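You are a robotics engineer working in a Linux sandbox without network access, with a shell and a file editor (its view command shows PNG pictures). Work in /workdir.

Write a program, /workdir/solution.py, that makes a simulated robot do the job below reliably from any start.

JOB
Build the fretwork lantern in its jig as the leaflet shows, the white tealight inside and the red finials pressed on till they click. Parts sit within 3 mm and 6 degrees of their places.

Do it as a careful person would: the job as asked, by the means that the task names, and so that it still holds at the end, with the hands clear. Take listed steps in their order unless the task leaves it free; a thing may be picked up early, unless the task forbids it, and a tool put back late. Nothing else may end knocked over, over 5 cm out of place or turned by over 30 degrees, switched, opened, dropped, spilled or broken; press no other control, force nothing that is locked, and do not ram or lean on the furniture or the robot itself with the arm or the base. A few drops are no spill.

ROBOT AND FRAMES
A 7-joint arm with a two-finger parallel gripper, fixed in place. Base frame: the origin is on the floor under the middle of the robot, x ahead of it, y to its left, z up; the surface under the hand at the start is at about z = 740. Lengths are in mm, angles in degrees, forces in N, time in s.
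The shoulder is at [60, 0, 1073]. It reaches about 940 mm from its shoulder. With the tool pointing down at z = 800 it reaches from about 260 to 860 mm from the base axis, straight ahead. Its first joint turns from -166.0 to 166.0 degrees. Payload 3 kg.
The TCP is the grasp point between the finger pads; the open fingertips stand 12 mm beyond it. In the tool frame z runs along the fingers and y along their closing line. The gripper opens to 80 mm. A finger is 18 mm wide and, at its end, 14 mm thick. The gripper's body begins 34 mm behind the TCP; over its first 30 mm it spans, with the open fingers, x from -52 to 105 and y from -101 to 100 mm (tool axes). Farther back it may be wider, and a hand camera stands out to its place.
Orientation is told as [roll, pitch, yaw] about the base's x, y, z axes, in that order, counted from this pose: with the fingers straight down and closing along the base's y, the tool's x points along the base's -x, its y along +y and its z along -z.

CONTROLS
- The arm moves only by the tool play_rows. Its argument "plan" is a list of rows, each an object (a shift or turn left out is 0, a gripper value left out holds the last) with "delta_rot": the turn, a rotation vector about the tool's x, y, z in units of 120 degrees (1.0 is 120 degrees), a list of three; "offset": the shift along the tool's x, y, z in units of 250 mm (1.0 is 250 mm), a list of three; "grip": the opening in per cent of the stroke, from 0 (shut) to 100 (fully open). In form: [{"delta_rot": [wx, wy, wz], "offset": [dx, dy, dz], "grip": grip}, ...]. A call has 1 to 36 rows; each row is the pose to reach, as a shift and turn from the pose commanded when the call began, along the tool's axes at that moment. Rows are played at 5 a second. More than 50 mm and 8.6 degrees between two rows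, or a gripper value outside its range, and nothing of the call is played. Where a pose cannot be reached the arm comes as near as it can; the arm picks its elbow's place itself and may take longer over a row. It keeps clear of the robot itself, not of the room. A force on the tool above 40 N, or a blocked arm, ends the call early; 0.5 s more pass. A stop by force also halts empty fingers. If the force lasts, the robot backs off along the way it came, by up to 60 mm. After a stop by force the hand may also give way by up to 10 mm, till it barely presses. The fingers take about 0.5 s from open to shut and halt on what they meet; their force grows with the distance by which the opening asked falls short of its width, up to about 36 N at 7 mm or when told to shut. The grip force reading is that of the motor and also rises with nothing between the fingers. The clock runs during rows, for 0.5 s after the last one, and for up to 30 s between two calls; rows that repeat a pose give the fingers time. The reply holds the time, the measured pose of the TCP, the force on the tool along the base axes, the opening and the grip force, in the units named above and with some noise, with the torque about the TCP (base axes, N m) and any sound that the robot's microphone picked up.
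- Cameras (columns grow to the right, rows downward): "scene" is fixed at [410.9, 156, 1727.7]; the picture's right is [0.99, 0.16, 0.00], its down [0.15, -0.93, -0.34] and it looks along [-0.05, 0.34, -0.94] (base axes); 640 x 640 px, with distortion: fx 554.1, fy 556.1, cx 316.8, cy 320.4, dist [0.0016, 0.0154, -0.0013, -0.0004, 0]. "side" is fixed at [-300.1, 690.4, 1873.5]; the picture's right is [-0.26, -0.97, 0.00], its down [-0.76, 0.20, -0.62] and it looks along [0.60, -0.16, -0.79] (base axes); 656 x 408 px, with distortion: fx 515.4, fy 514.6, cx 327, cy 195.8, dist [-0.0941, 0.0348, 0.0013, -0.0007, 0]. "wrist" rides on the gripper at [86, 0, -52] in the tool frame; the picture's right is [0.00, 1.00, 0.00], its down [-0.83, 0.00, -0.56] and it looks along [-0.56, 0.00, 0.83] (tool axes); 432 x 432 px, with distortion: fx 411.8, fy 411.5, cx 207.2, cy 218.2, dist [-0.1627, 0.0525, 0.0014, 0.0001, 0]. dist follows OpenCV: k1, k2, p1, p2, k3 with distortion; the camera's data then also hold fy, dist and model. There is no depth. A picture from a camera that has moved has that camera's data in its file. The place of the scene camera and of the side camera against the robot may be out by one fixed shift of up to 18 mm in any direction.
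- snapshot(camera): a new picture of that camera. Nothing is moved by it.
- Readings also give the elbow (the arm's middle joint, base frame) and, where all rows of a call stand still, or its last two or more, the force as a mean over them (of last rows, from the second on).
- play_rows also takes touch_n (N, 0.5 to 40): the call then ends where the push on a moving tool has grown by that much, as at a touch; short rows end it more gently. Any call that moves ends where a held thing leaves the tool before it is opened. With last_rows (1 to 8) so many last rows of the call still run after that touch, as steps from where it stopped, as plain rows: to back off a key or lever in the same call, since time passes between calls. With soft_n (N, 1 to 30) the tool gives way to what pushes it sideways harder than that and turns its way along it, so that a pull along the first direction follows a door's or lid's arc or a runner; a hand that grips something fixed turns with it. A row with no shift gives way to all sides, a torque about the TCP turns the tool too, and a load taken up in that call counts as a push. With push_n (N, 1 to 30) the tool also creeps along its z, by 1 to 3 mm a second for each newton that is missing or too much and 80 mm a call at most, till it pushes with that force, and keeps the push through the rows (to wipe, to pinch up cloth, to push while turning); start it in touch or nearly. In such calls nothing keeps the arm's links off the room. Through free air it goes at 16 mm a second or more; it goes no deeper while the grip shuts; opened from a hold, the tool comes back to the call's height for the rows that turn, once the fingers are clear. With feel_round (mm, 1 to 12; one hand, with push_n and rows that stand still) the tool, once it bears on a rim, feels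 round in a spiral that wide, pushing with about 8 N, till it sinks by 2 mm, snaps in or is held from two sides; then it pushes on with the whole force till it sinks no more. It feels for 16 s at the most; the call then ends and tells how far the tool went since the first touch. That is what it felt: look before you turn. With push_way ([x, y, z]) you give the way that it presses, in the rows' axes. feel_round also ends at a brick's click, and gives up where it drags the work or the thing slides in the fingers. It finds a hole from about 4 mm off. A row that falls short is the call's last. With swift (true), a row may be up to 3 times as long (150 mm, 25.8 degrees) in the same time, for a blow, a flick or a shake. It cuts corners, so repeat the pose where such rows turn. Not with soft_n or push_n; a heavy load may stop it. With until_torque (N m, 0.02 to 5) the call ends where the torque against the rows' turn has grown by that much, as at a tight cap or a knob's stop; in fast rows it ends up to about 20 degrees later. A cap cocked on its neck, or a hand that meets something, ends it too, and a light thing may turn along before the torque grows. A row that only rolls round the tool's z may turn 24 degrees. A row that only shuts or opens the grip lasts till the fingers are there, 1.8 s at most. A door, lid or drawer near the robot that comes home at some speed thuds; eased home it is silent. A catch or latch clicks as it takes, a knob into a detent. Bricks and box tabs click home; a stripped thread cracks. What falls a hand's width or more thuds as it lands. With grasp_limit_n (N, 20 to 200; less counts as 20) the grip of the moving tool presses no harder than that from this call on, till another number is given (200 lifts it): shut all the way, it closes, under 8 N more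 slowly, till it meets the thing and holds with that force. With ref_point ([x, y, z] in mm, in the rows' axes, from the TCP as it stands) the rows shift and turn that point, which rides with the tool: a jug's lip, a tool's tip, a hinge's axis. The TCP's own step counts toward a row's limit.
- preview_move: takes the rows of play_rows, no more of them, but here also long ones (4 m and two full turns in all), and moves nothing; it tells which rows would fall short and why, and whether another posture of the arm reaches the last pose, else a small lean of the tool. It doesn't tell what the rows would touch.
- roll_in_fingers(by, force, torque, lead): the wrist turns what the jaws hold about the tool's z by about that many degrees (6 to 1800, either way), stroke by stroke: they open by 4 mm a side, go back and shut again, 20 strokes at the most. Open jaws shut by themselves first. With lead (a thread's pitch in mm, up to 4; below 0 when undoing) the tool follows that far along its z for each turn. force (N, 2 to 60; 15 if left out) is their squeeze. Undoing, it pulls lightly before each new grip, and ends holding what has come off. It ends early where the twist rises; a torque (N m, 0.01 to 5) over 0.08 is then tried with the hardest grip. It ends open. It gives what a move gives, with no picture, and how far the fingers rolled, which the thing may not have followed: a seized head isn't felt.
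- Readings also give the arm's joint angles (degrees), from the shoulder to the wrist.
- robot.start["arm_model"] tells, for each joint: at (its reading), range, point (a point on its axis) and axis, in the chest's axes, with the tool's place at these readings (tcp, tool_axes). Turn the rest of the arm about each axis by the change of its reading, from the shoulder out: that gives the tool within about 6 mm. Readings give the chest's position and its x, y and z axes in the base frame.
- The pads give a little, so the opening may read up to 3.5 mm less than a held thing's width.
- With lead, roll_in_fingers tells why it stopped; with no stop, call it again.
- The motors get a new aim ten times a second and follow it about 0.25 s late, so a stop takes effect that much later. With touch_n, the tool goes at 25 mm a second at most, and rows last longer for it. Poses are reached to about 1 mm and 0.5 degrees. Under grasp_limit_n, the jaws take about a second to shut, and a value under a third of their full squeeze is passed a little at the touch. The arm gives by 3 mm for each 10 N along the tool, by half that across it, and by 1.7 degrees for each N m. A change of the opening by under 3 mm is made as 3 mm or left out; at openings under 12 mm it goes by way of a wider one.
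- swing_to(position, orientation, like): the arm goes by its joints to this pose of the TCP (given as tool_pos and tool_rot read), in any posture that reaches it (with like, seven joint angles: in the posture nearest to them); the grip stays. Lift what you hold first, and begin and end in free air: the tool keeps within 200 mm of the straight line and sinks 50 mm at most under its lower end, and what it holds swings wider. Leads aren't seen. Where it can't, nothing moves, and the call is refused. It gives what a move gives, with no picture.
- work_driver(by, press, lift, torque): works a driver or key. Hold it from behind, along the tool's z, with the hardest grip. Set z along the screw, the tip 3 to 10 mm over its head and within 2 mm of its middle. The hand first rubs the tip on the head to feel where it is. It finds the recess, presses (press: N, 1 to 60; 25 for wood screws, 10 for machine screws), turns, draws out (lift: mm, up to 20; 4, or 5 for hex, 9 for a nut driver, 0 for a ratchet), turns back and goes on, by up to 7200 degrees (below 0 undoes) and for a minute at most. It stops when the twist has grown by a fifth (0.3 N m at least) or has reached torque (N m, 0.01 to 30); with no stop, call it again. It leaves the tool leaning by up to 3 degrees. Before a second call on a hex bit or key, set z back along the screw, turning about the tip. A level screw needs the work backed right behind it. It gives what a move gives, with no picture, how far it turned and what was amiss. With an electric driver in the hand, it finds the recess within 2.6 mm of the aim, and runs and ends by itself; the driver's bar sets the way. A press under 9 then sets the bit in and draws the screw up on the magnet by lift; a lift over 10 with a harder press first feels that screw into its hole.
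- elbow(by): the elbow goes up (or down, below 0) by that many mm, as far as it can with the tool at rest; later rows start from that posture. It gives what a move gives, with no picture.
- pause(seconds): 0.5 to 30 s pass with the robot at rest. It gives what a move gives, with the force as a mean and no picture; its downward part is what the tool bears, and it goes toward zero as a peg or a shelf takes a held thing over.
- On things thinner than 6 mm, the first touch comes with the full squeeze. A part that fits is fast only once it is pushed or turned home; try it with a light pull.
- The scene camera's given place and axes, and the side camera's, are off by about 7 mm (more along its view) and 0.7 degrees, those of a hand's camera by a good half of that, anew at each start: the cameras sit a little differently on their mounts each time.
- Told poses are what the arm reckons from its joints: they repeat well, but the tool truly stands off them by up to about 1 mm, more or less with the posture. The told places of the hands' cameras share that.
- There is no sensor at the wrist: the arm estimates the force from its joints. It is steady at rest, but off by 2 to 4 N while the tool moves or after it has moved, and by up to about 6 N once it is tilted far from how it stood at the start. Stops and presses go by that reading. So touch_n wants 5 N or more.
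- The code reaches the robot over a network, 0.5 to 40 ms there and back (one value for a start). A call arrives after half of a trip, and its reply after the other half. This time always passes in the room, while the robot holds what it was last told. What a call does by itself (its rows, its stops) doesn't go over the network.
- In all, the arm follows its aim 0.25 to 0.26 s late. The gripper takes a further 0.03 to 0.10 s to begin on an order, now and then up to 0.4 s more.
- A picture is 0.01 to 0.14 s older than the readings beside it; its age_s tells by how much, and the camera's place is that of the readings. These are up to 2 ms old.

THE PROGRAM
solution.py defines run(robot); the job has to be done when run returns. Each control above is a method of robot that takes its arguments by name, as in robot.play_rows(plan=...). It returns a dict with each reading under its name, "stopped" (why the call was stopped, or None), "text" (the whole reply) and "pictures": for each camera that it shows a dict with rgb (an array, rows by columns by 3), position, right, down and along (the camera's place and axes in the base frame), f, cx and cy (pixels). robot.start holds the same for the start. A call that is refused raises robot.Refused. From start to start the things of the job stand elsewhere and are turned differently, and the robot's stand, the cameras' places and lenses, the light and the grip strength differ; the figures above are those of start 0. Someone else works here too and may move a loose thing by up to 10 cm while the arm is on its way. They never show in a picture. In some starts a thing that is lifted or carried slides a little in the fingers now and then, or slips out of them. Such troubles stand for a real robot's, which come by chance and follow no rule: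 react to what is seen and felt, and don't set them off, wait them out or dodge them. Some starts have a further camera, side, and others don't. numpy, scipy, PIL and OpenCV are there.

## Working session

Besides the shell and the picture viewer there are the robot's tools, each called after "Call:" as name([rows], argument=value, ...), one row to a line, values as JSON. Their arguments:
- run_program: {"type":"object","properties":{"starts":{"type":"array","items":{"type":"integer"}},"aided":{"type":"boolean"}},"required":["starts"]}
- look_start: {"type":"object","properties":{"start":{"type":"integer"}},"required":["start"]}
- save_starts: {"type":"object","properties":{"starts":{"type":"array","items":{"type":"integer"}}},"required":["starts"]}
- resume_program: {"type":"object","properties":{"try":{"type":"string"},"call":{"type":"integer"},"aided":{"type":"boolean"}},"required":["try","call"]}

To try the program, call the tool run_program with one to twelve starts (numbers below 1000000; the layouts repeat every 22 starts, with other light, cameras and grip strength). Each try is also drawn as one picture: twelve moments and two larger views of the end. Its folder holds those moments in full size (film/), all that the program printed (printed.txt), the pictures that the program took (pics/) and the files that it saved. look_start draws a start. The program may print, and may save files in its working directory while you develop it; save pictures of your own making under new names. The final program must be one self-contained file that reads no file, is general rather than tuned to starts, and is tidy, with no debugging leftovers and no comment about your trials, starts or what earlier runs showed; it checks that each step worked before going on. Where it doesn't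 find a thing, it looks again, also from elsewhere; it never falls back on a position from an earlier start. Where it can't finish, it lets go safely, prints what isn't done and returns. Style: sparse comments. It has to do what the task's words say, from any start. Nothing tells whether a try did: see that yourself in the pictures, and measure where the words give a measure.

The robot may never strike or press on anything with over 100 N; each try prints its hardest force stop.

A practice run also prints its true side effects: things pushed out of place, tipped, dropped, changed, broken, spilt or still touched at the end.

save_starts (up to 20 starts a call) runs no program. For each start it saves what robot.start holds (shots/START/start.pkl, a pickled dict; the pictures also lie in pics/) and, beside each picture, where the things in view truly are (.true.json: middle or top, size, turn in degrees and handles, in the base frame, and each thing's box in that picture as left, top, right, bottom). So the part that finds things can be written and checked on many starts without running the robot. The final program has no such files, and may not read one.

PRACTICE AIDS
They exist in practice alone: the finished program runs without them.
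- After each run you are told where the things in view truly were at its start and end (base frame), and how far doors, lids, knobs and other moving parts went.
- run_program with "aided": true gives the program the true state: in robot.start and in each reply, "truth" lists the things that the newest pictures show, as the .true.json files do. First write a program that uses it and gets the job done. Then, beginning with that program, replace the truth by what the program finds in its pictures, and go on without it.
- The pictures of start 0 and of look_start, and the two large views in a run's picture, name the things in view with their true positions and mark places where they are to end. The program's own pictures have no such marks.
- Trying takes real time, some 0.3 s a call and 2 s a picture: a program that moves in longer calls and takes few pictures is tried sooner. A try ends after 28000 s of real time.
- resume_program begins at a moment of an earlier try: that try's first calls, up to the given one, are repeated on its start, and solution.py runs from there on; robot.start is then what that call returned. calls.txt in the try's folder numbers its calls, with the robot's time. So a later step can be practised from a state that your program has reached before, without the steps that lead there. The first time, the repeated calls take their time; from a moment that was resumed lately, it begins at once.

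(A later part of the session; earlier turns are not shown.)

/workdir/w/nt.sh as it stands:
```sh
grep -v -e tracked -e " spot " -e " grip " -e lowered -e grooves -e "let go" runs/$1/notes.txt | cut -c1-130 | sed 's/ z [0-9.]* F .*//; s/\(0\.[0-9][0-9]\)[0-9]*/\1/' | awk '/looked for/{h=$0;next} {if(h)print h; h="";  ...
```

Call:
run_program(starts=[0,11,13,16,3,8])

```text
start 0: the program ran to its end; ended at 1966 s after 1303 calls; force stops 0; side effects: none; picture: runs/057_start0/film.png
truly, at the start (base frame, mm): white tealight middle [694.0, 299.0, 748.0], turned 72.0 degrees; lantern roof middle [386.0, 349.0, 755.0], turned -155.0 degrees; grooved post middle [298.0, 595.0, 815.0], turned -45.0 degrees; fretwork panel middle [213.0, 680.0, 794.0], turned -45.0 degrees; grooved post middle [337.0, 634.0, 815.0], turned 45.0 degrees; fretwork panel middle [252.0, 719.0, 794.0], turned -45.0 degrees; grooved post middle [377.0, 674.0, 815.0], turned 45.0 degrees; fretwork panel middle [292.0, 759.0, 794.0], turned -45.0 degrees; grooved post middle [416.0, 713.0, 815.0], turned -45.0 degrees; fretwork panel middle [332.0, 798.0, 794.0], turned -45.0 degrees; red finial middle [506.0, 663.0, 750.0], turned -91.0 degrees; red finial middle [727.0, 419.0, 750.0], turned -39.0 degrees; red finial middle [694.0, 491.0, 750.0], turned 142.0 degrees; red finial middle [746.0, 456.0, 750.0], turned 116.0 degrees
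truly, at the end (base frame, mm): white tealight middle [477.0, 534.0, 763.0], turned 91.0 degrees; lantern roof middle [386.0, 349.0, 755.0], turned -155.0 degrees; grooved post middle [477.0, 602.0, 814.0], turned -134.0 degrees; fretwork panel middle [511.0, 500.0, 812.0], turned 45.0 degrees; grooved post middle [409.0, 534.0, 814.0], turned -44.0 degrees; fretwork panel middle [443.0, 568.0, 812.0], turned -135.0 degrees; grooved post middle [478.0, 466.0, 814.0], turned 45.0 degrees; fretwork panel middle [443.0, 500.0, 812.0], turned -45.0 degrees; grooved post middle [545.0, 534.0, 814.0], turned 136.0 degrees; fretwork panel middle [510.0, 568.0, 812.0], turned 135.0 degrees; red finial middle [519.0, 294.0, 749.0], turned -94.0 degrees; red finial middle [727.0, 419.0, 750.0], turned -39.0 degrees; red finial middle [694.0, 491.0, 750.0], turned 142.0 degrees; red finial middle [746.0, 456.0, 750.0], turned 116.0 degrees
clock 1966.3 real 1334 MB 423

start 11: the program ran to its end; ended at 1336 s after 818 calls; force stops 0; side effects: none; picture: runs/057_start11/film.png
truly, at the start (base frame, mm): white tealight middle [786.0, -40.0, 748.0], turned 177.0 degrees; lantern roof middle [535.0, -36.0, 755.0], turned 123.0 degrees; grooved post middle [581.0, 310.0, 815.0], turned -90.0 degrees; fretwork panel middle [581.0, 430.0, 794.0], turned -90.0 degrees; grooved post middle [637.0, 310.0, 815.0], turned 0.0 degrees; fretwork panel middle [637.0, 430.0, 794.0], turned -90.0 degrees; grooved post middle [693.0, 310.0, 815.0], turned 0.0 degrees; fretwork panel middle [693.0, 430.0, 794.0], turned -90.0 degrees; grooved post middle [749.0, 310.0, 815.0], turned -90.0 degrees; fretwork panel middle [749.0, 430.0, 794.0], turned -90.0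 degrees; red finial middle [539.0, 236.0, 750.0], turned 150.0 degrees; red finial middle [698.0, -131.0, 750.0], turned 62.0 degrees; red finial middle [838.0, -239.0, 750.0], turned -148.0 degrees; red finial middle [714.0, -61.0, 750.0], turned -40.0 degrees
truly, at the end (base frame, mm): white tealight middle [666.0, 139.0, 763.0], turned 179.0 degrees; lantern roof middle [535.0, -36.0, 755.0], turned 123.0 degrees; grooved post middle [617.0, 188.0, 814.0], turned -90.0 degrees; fretwork panel middle [617.0, 140.0, 812.0], turned -90.0 degrees; grooved post middle [713.0, 188.0, 814.0], turned 179.0 degrees; fretwork panel middle [713.0, 140.0, 812.0], turned -90.0 degrees; grooved post middle [617.0, 92.0, 814.0], turned 0.0 degrees; fretwork panel middle [749.0, 428.0, 803.0], turned 90.0 degrees; grooved post middle [713.0, 92.0, 814.0], turned 91.0 degrees; fretwork panel middle [665.0, 92.0, 812.0], turned 0.0 degrees; red finial middle [539.0, 236.0, 750.0], turned 150.0 degrees; red finial middle [698.0, -131.0, 750.0], turned 62.0 degrees; red finial middle [838.0, -239.0, 750.0], turned -148.0 degrees; red finial middle [714.0, -61.0, 750.0], turned -40.0 degrees
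TROUBLE 8 no panel can be taken
clock 1335.8 real 954 MB 389

start 13: the program ran to its end; ended at 943 s after 603 calls; force stops 0; side effects: none; picture: runs/057_start13/film.png
truly, at the start (base frame, mm): white tealight middle [752.0, -154.0, 748.0], turned 0.0 degrees; lantern roof middle [598.0, -181.0, 755.0], turned 126.0 degrees; grooved post middle [581.0, 210.0, 815.0], turned -90.0 degrees; fretwork panel middle [581.0, 330.0, 794.0], turned -90.0 degrees; grooved post middle [637.0, 210.0, 815.0], turned 0.0 degrees; fretwork panel middle [637.0, 330.0, 794.0], turned -90.0 degrees; grooved post middle [693.0, 210.0, 815.0], turned 0.0 degrees; fretwork panel middle [693.0, 330.0, 794.0], turned -90.0 degrees; grooved post middle [749.0, 210.0, 815.0], turned -90.0 degrees; fretwork panel middle [749.0, 330.0, 794.0], turned -90.0 degrees; red finial middle [564.0, -52.0, 750.0], turned 136.0 degrees; red finial middle [724.0, -229.0, 750.0], turned 15.0 degrees; red finial middle [885.0, -172.0, 750.0], turned 146.0 degrees; red finial middle [786.0, -231.0, 750.0], turned -173.0 degrees
truly, at the end (base frame, mm): white tealight middle [664.0, 40.0, 763.0], turned 11.0 degrees; lantern roof middle [598.0, -181.0, 755.0], turned 126.0 degrees; grooved post middle [617.0, 88.0, 814.0], turned -90.0 degrees; fretwork panel middle [664.0, 89.0, 812.0], turned 180.0 degrees; grooved post middle [713.0, 88.0, 814.0], turned -179.0 degrees; fretwork panel middle [617.0, 41.0, 812.0], turned -89.0 degrees; grooved post middle [617.0, -8.0, 814.0], turned 0.0 degrees; fretwork panel middle [713.0, 40.0, 812.0], turned -90.0 degrees; grooved post middle [713.0, -8.0, 814.0], turned 90.0 degrees; fretwork panel middle [665.0, -7.0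, 812.0], turned 180.0 degrees; red finial middle [564.0, -52.0, 750.0], turned 136.0 degrees; red finial middle [724.0, -229.0, 750.0], turned 15.0 degrees; red finial middle [453.0, -77.0, 750.0], turned 135.0 degrees; red finial middle [786.0, -231.0, 750.0], turned -173.0 degrees
clock 943.1 real 666 MB 322

start 16: the program ran to its end; ended at 1006 s after 652 calls; force stops 0; side effects: none; picture: runs/057_start16/film.png
truly, at the start (base frame, mm): white tealight middle [536.0, 8.0, 748.0], turned 157.0 degrees; lantern roof middle [573.0, -121.0, 755.0], turned 22.0 degrees; grooved post middle [581.0, 260.0, 815.0], turned -90.0 degrees; fretwork panel middle [581.0, 380.0, 794.0], turned -90.0 degrees; grooved post middle [637.0, 260.0, 815.0], turned 0.0 degrees; fretwork panel middle [637.0, 380.0, 794.0], turned -90.0 degrees; grooved post middle [693.0, 260.0, 815.0], turned 0.0 degrees; fretwork panel middle [693.0, 380.0, 794.0], turned -90.0 degrees; grooved post middle [749.0, 260.0, 815.0], turned -90.0 degrees; fretwork panel middle [749.0, 380.0, 794.0], turned -90.0 degrees; red finial middle [778.0, -240.0, 750.0], turned 73.0 degrees; red finial middle [802.0, 80.0, 750.0], turned 168.0 degrees; red finial middle [692.0, -38.0, 750.0], turned 135.0 degrees; red finial middle [739.0, -37.0, 750.0], turned 123.0 degrees
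truly, at the end (base frame, mm): white tealight middle [665.0, 90.0, 763.0], turned 159.0 degrees; lantern roof middle [573.0, -121.0, 755.0], turned 22.0 degrees; grooved post middle [617.0, 138.0, 814.0], turned -90.0 degrees; fretwork panel middle [665.0, 138.0, 812.0], turned 0.0 degrees; grooved post middle [713.0, 139.0, 814.0], turned -180.0 degrees; fretwork panel middle [618.0, 91.0, 812.0], turned -90.0 degrees; grooved post middle [617.0, 42.0, 814.0], turned 0.0 degrees; fretwork panel middle [714.0, 90.0, 812.0], turned -90.0 degrees; grooved post middle [713.0, 42.0, 814.0], turned 90.0 degrees; fretwork panel middle [665.0, 42.0, 812.0], turned 180.0 degrees; red finial middle [778.0, -240.0, 750.0], turned 73.0 degrees; red finial middle [527.0, 49.0, 750.0], turned -45.0 degrees; red finial middle [692.0, -38.0, 750.0], turned 135.0 degrees; red finial middle [739.0, -37.0, 750.0], turned 123.0 degrees
clock 1006.3 real 666 MB 332

start 3: the program ran to its end; ended at 2931 s after 1904 calls; force stops 2, the hardest at 44 N; side effects: ln base was pushed out of place; picture: runs/057_start3/film.png
truly, at the start (base frame, mm): white tealight middle [867.0, -153.0, 748.0], turned -66.0 degrees; lantern roof middle [678.0, -155.0, 755.0], turned -176.0 degrees; grooved post middle [581.0, 260.0, 815.0], turned -90.0 degrees; fretwork panel middle [581.0, 380.0, 794.0], turned -90.0 degrees; grooved post middle [637.0, 260.0, 815.0], turned 0.0 degrees; fretwork panel middle [637.0, 380.0, 794.0], turned -90.0 degrees; grooved post middle [693.0, 260.0, 815.0], turned 0.0 degrees; fretwork panel middle [693.0, 380.0, 794.0], turned -90.0 degrees; grooved post middle [749.0, 260.0, 815.0], turned -90.0 degrees; fretwork panel middle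 [749.0, 380.0, 794.0], turned -90.0 degrees; red finial middle [787.0, -227.0, 750.0], turned 71.0 degrees; red finial middle [522.0, 11.0, 750.0], turned -43.0 degrees; red finial middle [837.0, -256.0, 750.0], turned -172.0 degrees; red finial middle [645.0, -11.0, 750.0], turned -148.0 degrees; lantern base middle [665.0, 90.0, 751.0], turned -90.0 degrees
truly, at the end (base frame, mm): white tealight middle [666.0, 160.0, 778.0], turned -67.0 degrees; lantern roof middle [678.0, -155.0, 755.0], turned -176.0 degrees; grooved post middle [581.0, 260.0, 815.0], turned -90.0 degrees; fretwork panel middle [581.0, 380.0, 794.0], turned -90.0 degrees; grooved post middle [617.0, 42.0, 809.0], turned 0.0 degrees; fretwork panel middle [637.0, 379.0, 794.0], turned -90.0 degrees; grooved post middle [610.0, 122.0, 827.0], turned -15.0 degrees; fretwork panel middle [782.0, 283.0, 764.0], turned -85.0 degrees; grooved post middle [702.0, 98.0, 822.0], turned 75.0 degrees; fretwork panel middle [693.0, 380.0, 794.0], turned -90.0 degrees; red finial middle [787.0, -227.0, 750.0], turned 71.0 degrees; red finial middle [522.0, 11.0, 750.0], turned -43.0 degrees; red finial middle [837.0, -256.0, 750.0], turned -172.0 degrees; red finial middle [525.0, -70.0, 750.0], turned -40.0 degrees
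TROUBLE 3 the post does not go in
clock 2931.2 real 2011 MB 545

start 8: the program ran to its end; ended at 2182 s after 1406 calls; force stops 0; side effects: none; picture: runs/057_start8/film.png
truly, at the start (base frame, mm): white tealight middle [901.0, -231.0, 748.0], turned 4.0 degrees; lantern roof middle [621.0, -167.0, 755.0], turned -87.0 degrees; grooved post middle [581.0, 210.0, 815.0], turned -90.0 degrees; fretwork panel middle [581.0, 330.0, 794.0], turned -90.0 degrees; grooved post middle [637.0, 210.0, 815.0], turned 0.0 degrees; fretwork panel middle [637.0, 330.0, 794.0], turned -90.0 degrees; grooved post middle [693.0, 210.0, 815.0], turned 0.0 degrees; fretwork panel middle [693.0, 330.0, 794.0], turned -90.0 degrees; grooved post middle [749.0, 210.0, 815.0], turned -90.0 degrees; fretwork panel middle [749.0, 330.0, 794.0], turned -90.0 degrees; red finial middle [752.0, -181.0, 750.0], turned -21.0 degrees; red finial middle [501.0, 48.0, 750.0], turned -91.0 degrees; red finial middle [752.0, -287.0, 750.0], turned 175.0 degrees; red finial middle [525.0, -24.0, 750.0], turned 127.0 degrees; lantern base middle [665.0, 40.0, 751.0], turned -90.0 degrees
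truly, at the end (base frame, mm): white tealight middle [665.0, 40.0, 763.0], turned 178.0 degrees; lantern roof middle [621.0, -167.0, 755.0], turned -87.0 degrees; grooved post middle [617.0, 89.0, 814.0], turned -89.0 degrees; fretwork panel middle [665.0, 88.0, 812.0], turned 180.0 degrees; grooved post middle [713.0, 89.0, 814.0], turned 180.0 degrees; fretwork panel middle [617.0, 40.0, 812.0], turned -90.0 degrees; grooved post middle [617.0, -8.0, 814.0], turned 0.0 degrees; fretwork panel middle [713.0, 41.0, 812.0], turned -90.0 degrees; grooved post middle [713.0, -7.0, 814.0], turned 91.0 degrees; fretwork panel middle [665.0, -8.0, 812.0], turned 180.0 degrees; red finial middle [752.0, -181.0, 750.0], turned -21.0 degrees; red finial middle [500.0, -106.0, 750.0], turned -39.0 degrees; red finial middle [752.0, -287.0, 750.0], turned 175.0 degrees; red finial middle [420.0, -203.0, 750.0], turned -170.0 degrees
clock 2182.0 real 1398 MB 451
```

```bash
cd /workdir; bash w/nt.sh 057_start3 120
```

```text
{'panel': [None, 0.47]}
   4.4 #0 bench  0.86 0.7631578947368421 0.9247311827956989
mount [ 1.06 -2.56  1.05  0.13  0.13  0.33] je [ 0.    0.11 -0.04  0.04 -0.01 -0.13 -0.01] site [664.78  89.55 739.27] 0.0 base [-
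  89.2 #15 MISHAP  the tealight is not between the fingers
 119.6 #22 slip  0.33 56.133898414841994 56.133898414841994 [56.13]
 128.0 #24 check tealight 0.80 [-0.61  0.51  0.71]
 132.8 #25 shut in finial [ -18.88 -100.33    9.8 ]
 189.5 #34 check post 0.69 [-0.25 -0.06 -0.73]
 218.9 #40 check post 0.78 [-0.1  -0.08  0.03]
 251.4 #46 check post 0.58 [-0.31  0.35 -0.48]
 275.5 #52 check post 1.00 [ 0.13 -0.03 -0.19]
 314.1 #59 check panel 0.61 [-0.6   0.49  0.17]
 330.8    >> None {} thud
DROP panel 0.48 at [ 55.35 153.39 275.69]
 331.8 #62 MISHAP  dropped (dev)
 379.8 #71 looked for  panel 0.92 [110.85 171.09  24.54] [ 1.    0.1  -0.01]
 400.7 #71 push panel [117.04 107.89  35.73] [-10.52 107.49   0.  ] [-0.  0.  6.]
 449.4 #79 looked for  panel 0.97 [109.33 192.11  24.49] [ 0.99  0.1  -0.01]
 467.0 #79 push panel [115.66 128.9   35.9 ] [-8.77 87.56  0.  ] [0. 0. 6.]
 514.8 #87 looked for  panel 0.97 [109.45 192.17  24.7 ] [ 0.99  0.1  -0.01]
 535.0 #87 push panel [115.66 128.9   35.9 ] [-8.77 87.56  0.  ] [-0. -0.  6.]
 584.2 #95 looked for  panel 0.95 [109.27 192.24  24.82] [ 1.    0.1  -0.01]
 625.3 #101 check panel 0.62 [ 0.24 -0.63  0.82]
 659.9 #107 check panel 0.67 [ 0.46 -1.3   1.77]
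 659.9 #107 take down panel 8
 874.1 #146 check post 1.00 [-0.04  0.25 -0.34]
 905.5 #152 check post 1.00 [-0.42  0.12 -0.36]
 935.4 #158 check post 1.00 [0.19 0.22 0.11]
 975.3 #165 check panel 0.59 [-0.62  0.45  5.  ]
1009.4 #171 check panel 0.61 [-0.12 -0.69  0.77]
1043.7 #177 check panel 0.68 [-0.42 -1.17  1.12]
1063.1 #177 push panel [ 38.91 185.06  35.85] [27.86  2.79  0.  ] [ 0. -0. 96.]
1110.5 #185 looked for  panel 0.97 [111.56 191.58  24.52] [ 0.99  0.13 -0.01]
1133.4 #185 push panel [ 38.91 185.06  35.85] [27.86  2.79  0.  ] [-0.  0.  6.]
1180.5 #193 looked for  panel 0.92 [116.85 190.47  24.93] [ 1.    0.08 -0.01]
1201.9 #193 push panel [129.78 127.75  36.48] [ -8.42 107.67   0.  ] [0. 0. 4.]
1250.4 #201 looked for  panel 0.93 [117.11 192.92  24.59] [ 1.    0.09 -0.01]
1271.4 #201 push panel [129.78 127.75  36.48] [ -8.42 107.67   0.  ] [0. 0. 4.]
1321.4 #209 looked for  panel 0.94 [117.22 192.93  24.5 ] [ 1.    0.09 -0.01]
1321.4 #209 take down panel 8
1513.9    >> stopped in row 2: the force on the tool passed its limit at 44 N (the readings are from af {} None
1513.9 #239 MISHAP  stopped in row 2: the force on the tool passed its limit at 44 N (the readings are from after the stop); the c
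1515.7    >> stopped in row 5: the force on the tool passed its limit at 40 N (the readings are from af {} None
1595.9 #252 looked for  post 0.31 [-29.9  106.53  48.17] [-0.23  0.18 -0.96]
1648.5 #258 check post 0.58 [ 0.69 -0.81 -0.98]
1688.7 #262 MISHAP  the post does not go in
1749.1 #271 looked for  post 0.92 [-83.45 170.31  72.13] [0. 0. 1.]
1802.8 #275 MISHAP  the post does not go in
1859.7 #284 looked for  post 0.90 [-83.87 170.23  72.21] [0. 0. 1.]
1913.8 #288 MISHAP  the post does not go in
1973.8 #297 looked for  post 0.92 [-84.18 169.82  72.19] [0. 0. 1.]
2031.2 #301 MISHAP  the post does not go in
2089.2 #310 looked for  post 0.90 [-83.58 169.57  72.35] [0. 0. 1.]
2140.6 #314 MISHAP  the post does not go in
2197.0 #323 looked for  post 0.90 [-83.8  169.78  72.06] [0. 0. 1.]
2247.8 #327 MISHAP  the post does not go in
2307.7 #336 looked for  post 0.92 [-83.63 169.58  72.23] [0. 0. 1.]
2359.8 #340 MISHAP  the post does not go in
2418.1 #349 looked for  post 0.92 [-83.25 169.66  72.21] [0. 0. 1.]
2470.2 #353 MISHAP  the post does not go in
2529.0 #362 looked for  post 0.92 [-83.26 169.54  72.12] [0. 0. 1.]
2581.2 #366 MISHAP  the post does not go in
2639.9 #375 looked for  post 0.90 [-83.26 169.43  72.32] [0. 0. 1.]
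2693.5 #379 MISHAP  the post does not go in
2750.6 #388 looked for  post 0.86 [-83.29 170.18  72.23] [0. 0. 1.]
2805.2 #392 MISHAP  the post does not go in
2863.2 #401 looked for  post 0.91 [-83.28 170.48  72.14] [0. 0. 1.]
2913.6 #405 MISHAP  the post does not go in
TROUBLE 3 the post does not go in
```

```bash
cd /workdir && bash w/nt.sh 057_start11 70
```

```text
{'panel': [None, 0.36]}
   4.1 #0 bench  0.89 0.8464566929133859 0.6947368421052632
mount [ 1.45  1.86  1.8   0.09 -0.25  0.09] je [ 0.    0.12 -0.01 -0.01  0.01 -0.04 -0.01] site [664.89 140.57 739.63] 0.12 base [
  86.9 #19 slip  0.0 78.59194696631427 78.59194696631427 [78.59]
  94.5 #21 check tealight 0.85 [ 1.55 -0.98  0.15]
 130.8 #28 check post 0.87 [ 0.13 -0.63  0.09]
 157.7 #34 check post 0.80 [-0.3  -0.04 -0.31]
 175.4    >> the held thing left the tool; the commanded pose is now the measured one {} None
 175.4 #37 MISHAP  the held thing left the tool; the commanded pose is now the measured one
 222.0 #46 looked for  post 0.92 [ 28.22 124.61  23.37] [0.82 0.53 0.22]
 293.4 #58 check post 0.98 [ 0.58 -0.31 -0.62]
 320.7 #64 check post 1.00 [ 0.58  0.17 -0.55]
 364.1 #71 check panel 0.60 [ 1.29 -0.39  3.06]
 380.7    >> None {} thud
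DROP panel 0.37 at [ 52.84 202.29 277.08]
 381.8 #74 MISHAP  dropped (dev)
 426.6 #83 looked for  panel 0.93 [ 51.57 124.58  58.71] [ 0.08 -0.92 -0.38]
 507.7 #92 MISHAP  the panel does not go in
 563.1 #101 looked for  panel 0.93 [ 84.07 287.81  63.41] [-0.    0.26 -0.97]
 604.6 #107 check panel 0.62 [-0.13 -1.14  0.67]
 641.2 #113 check panel 0.66 [ 0.23 -0.67  0.62]
 690.0 #121 looked for  panel 0.92 [ 84.03 287.8   63.28] [-0.    0.26 -0.97]
 690.0 #121 MISHAP  no panel can be taken
 699.4    >> None {'out of reach, approached as far as the arm can': 'row 3 (row 3: the arm is stretched; short by 6.0 mm and 0.0 
 749.8 #130 looked for  panel 0.92 [ 84.04 287.78  63.14] [-0.    0.26 -0.97]
 749.8 #130 MISHAP  no panel can be taken
 759.6    >> None {'out of reach, approached as far as the arm can': 'row 4 (row 4: the arm is stretched; short by 17.0 mm and 0.0
 809.0 #139 looked for  panel 0.91 [ 83.94 287.87  63.39] [-0.    0.26 -0.97]
 809.0 #139 MISHAP  no panel can be taken
 818.5    >> None {'out of reach, approached as far as the arm can': 'row 4 (row 4: the arm is stretched; short by 17.0 mm and 0.0
 866.7 #148 looked for  panel 0.91 [ 84.   287.83  63.25] [-0.    0.26 -0.97]
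 866.7 #148 MISHAP  no panel can be taken
 875.5    >> None {'out of reach, approached as far as the arm can': 'row 4 (row 4: the arm is stretched; short by 17.0 mm and 0.0
 923.5 #157 looked for  panel 0.91 [ 84.   287.7   63.28] [-0.    0.26 -0.97]
 923.5 #157 MISHAP  no panel can be taken
 930.4    >> None {'out of reach, approached as far as the arm can': 'row 3 (row 3: the arm is stretched; short by 9.0 mm and 0.0 
 976.7 #166 looked for  panel 0.91 [ 84.08 287.81  63.28] [-0.    0.26 -0.97]
 976.7 #166 MISHAP  no panel can be taken
 984.7    >> None {'out of reach, approached as far as the arm can': 'row 4 (row 4: the arm is stretched; short by 17.0 mm and 0.0
1033.2 #175 looked for  panel 0.93 [ 84.02 287.77  63.33] [-0.    0.26 -0.97]
1033.2 #175 MISHAP  no panel can be taken
1041.8    >> None {'out of reach, approached as far as the arm can': 'row 4 (row 4: the arm is stretched; short by 17.0 mm and 0.0
1091.1 #184 looked for  panel 0.92 [ 84.04 287.72  63.35] [-0.    0.26 -0.97]
1091.1 #184 MISHAP  no panel can be taken
1101.2    >> None {'out of reach, approached as far as the arm can': 'row 4 (row 4: the arm is stretched; short by 17.0 mm and 0.0
1150.0 #193 looked for  panel 0.92 [ 84.04 287.79  63.26] [-0.    0.26 -0.97]
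1150.0 #193 MISHAP  no panel can be taken
1159.9    >> None {'out of reach, approached as far as the arm can': 'row 3 (row 3: the arm is stretched; short by 9.0 mm and 0.0 
1208.7 #202 looked for  panel 0.90 [ 84.01 287.68  63.57] [-0.    0.26 -0.97]
1208.7 #202 MISHAP  no panel can be taken
1218.2    >> None {'out of reach, approached as far as the arm can': 'row 4 (row 4: the arm is stretched; short by 17.0 mm and 0.0
1265.9 #211 looked for  panel 0.93 [ 84.07 287.88  63.25] [-0.    0.26 -0.97]
1265.9 #211 MISHAP  no panel can be taken
1275.0    >> None {'out of reach, approached as far as the arm can': 'row 3 (row 3: the arm is stretched; short by 6.0 mm and 0.0 
1322.1 #220 looked for  panel 0.93 [ 84.01 287.84  63.36] [-0.    0.26 -0.97]
1322.1 #220 MISHAP  no panel can be taken
TROUBLE 8 no panel can be taken
1330.7    >> None {'out of reach, approached as far as the arm can': 'row 4 (row 4: the arm is stretched; short by 17.0 mm and 0.0
```

```bash
cd /workdir && grep -n "" runs/057_start3/notes.txt | sed -n '/1321.4/,/1595.9/p' | cut -c1-260 | head -60; cat w/t23.py
```

```text
144:1321.4 #209 tracked  [116.02 114.96 114.23] [0.95 0.95 0.95 0.93 0.94] z 956.9 F [-1.9 -2.7 -2.8] 
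145:1321.4 #209 looked for  panel 0.9465791940018744 [117.22 192.93  24.5 ] [ 1.    0.09 -0.01] z 956.9 F [-1.9 -2.7 -2.8] 
146:1321.4 #209 take down panel 8 z 956.9 F [-1.9 -2.7 -2.8] 
147:1338.2 #210 spot panel 0.53 moved [-0.75 -1.22  0.  ] 0.1 site [-48.78  -1.29  22.  ] 
148:1343.7 #210 grip panel 3.3 F 35.7 [ 0.  -1.7 -2. ] err [ 0.49  0.3   0.28 -0.11  0.32  0.03] rot [ 0.  0. 90.] q [  8.  22.   1. 125.  -1.  33. -80.]
149:1355.7 #213 lowered panel [-0.43 -0.53 16.02] z 849.0 F [-0.8  1.  -0.7] STOP
150:1360.9 #213 lowered panel [ 0.48  0.17 16.91] z 849.9 F [ 1.  -1.4 -1.7] STOP
151:1367.0 #213 lowered panel [ 0.98 -0.52 17.91] z 850.9 F [ 0.  -2.3 -1.3] STOP
152:1373.4 #213 lowered panel [-0.17  0.56  0.02] z 833.0 F [-1.  -1.7 -0.3] 
153:1384.9 #215 spot panel 0.65 moved [-0.06  1.38  0.  ] 0.2 site [47.91  1.3  22.  ] 
154:1391.1 #215 grip panel 3.3 F 36.6 [-0.7 -1.8 -3. ] err [ 0.23 -0.05 -0.61 -0.31  0.03  0.1 ] rot [ 0.  0. 90.] q [  8.  35.  -0. 102.   0.  44. -82.]
155:1403.7 #218 lowered panel [ 0.25  0.19 -0.27] z 833.7 F [ 1.3 -0.5 -1.6] 
156:1413.9 #220 spot panel 0.63 moved [0.08 0.48 0.  ] 0.2 site [  0.05 -47.6   22.  ] 
157:1419.4 #220 grip panel 3.3 F 35.4 [-1.  -1.3 -0.9] err [ 0.25  0.31 -0.33 -0.28 -0.09  0.07] rot [ 0. -0.  0.] q [  4.  28.   0. 115.   0.  37.   4.]
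158:1432.0 #223 lowered panel [-0.15 -0.08 -0.49] z 833.2 F [ 0.  -0.5 -1.4] 
159:1441.1 #225 spot post 0.87 moved [0.07 0.25 0.  ] 1.7 site [-47.95  48.19  22.  ] 
160:1447.9 #225 grip post 19.6 F 35.5 [-0.5  0.2 -1.2] err [-0.12  0.08  0.8  -0.01  0.32  0.14] rot [ 0.  0. 88.] q [ 14.  23.   0. 122.  -0.  35. -74.]
161:1459.2 #228 lowered post [0.18 0.48 0.08] z 854.4 F [-1.  -1.4  2.9] 
162:1464.8 #230 grooves post [0.79 0.81 0.23 0.11] z 929.8 F [-1.3  0.1 -2.8] 
163:1470.0 #231 spot post 0.81 moved [-0.01 -0.25 -0.  ] 0.9 site [47.97 47.68 22.  ] 
164:1478.1 #231 grip post 19.6 F 35.9 [-1.3 -1.4  0.4] err [ 0.09  0.17  0.11 -0.01  0.03 -0.01] rot [ 0.  0. 91.] q [ 11.  36.   1. 100.  -1.  44. -78.]
165:1490.0 #234 lowered post [0.31 0.97 0.06] z 855.1 F [ 1.1 -0.9  0.4] 
166:1496.6 #236 grooves post [0.76 0.8  0.19 0.12] z 930.3 F [-1.1 -0.3  0. ] 
167:1502.4 #237 spot post 0.73 moved [-0.43  0.22  0.  ] 2.3 site [-48.47 -47.85  22.  ] 
168:1508.9 #237 grip post 19.6 F 36.3 [-0.2  0.  -1.9] err [ 0.44  0.1  -0.33  0.32  0.31 -0.4 ] rot [-0.  0.  3.] q [  5.  21.  -1. 126.  -0.  34.   2.]
169:1513.9    >> stopped in row 2: the force on the tool passed its limit at 44 N (the readings are from af {} None z 928.4 F [-4.9 -1.9  6.5] w 24.1
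170:1513.9 #239 MISHAP  stopped in row 2: the force on the tool passed its limit at 44 N (the readings are from after the stop); the commanded pose is now the measured one z 928.4 F [-4.9 -1.9  6.5] STOP
171:1513.9 #240 let go post z 928.4 F [-4.9 -1.9  6.5] STOP
172:1515.7    >> stopped in row 5: the force on the tool passed its limit at 40 N (the readings are from af {} None z 944.3 F [-1.3 -1.4  4.6] w 0.0
173:1535.3 #244 tracked  [112.64 111.61 111.1 ] [0.43 0.41 0.4  0.43 0.43 0.44 0.44 0.47 0.41 0.21] z 1060.1 F [-0.8 -1.4 -2.3] 
174:1535.3 #244 looked for  post 0.46629213483146065 [-32.12 105.47  45.92] [-0.16 -0.   -0.99] z 1060.1 F [-0.8 -1.4 -2.3] 
175:1562.7 #248 tracked  [202.4  199.28 199.12] [0.35 0.36 0.32 0.34 0.34 0.31 0.28 0.33 0.34 0.19 0.34] z 979.0 F [-1.  -1.3 -2.7] 
176:1562.7 #248 looked for  post 0.3575525812619503 [-29.25 106.29  46.87] [-0.22  0.17 -0.96] z 979.0 F [-1.  -1.3 -2.7] 
177:1595.9 #252 tracked  [295.09 294.55 294.48] [0.22 0.21 0.23 0.23 0.22 0.23 0.23 0.2  0.23 0.25 0.32] z 936.3 F [-1.6 -1.5 -2.8] 
import cv2,glob,sys,numpy as np
run=sys.argv[1]; fs=sorted(glob.glob(f'/workdir/runs/{run}/pics/*_scene.png'),key=lambda f:int(f.split('/')[-1].split('_')[0]))[int(sys.argv[2]):int(sys.argv[3])]
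x,y,w=map(int,sys.argv[4].split(',')); size=int(sys.argv[5]); k=int(sys.argv[6]); ims=[]
for f in fs:
    im=cv2.resize(cv2.imread(f)[y:y+w,x:x+w],(size,size),interpolation=cv2.INTER_AREA); cv2.putText(im,f.split('/')[-1].split('_')[0],(5,20),0,0.6,(0,255,255),2); ims.append(im)
ims+=[np.zeros_like(ims[0])]*(-len(ims)%k)
cv2.imwrite('/workdir/w/m.png',np.vstack([np.hstack(ims[i:i+k]) for i in range(0,len(ims),k)]))
```

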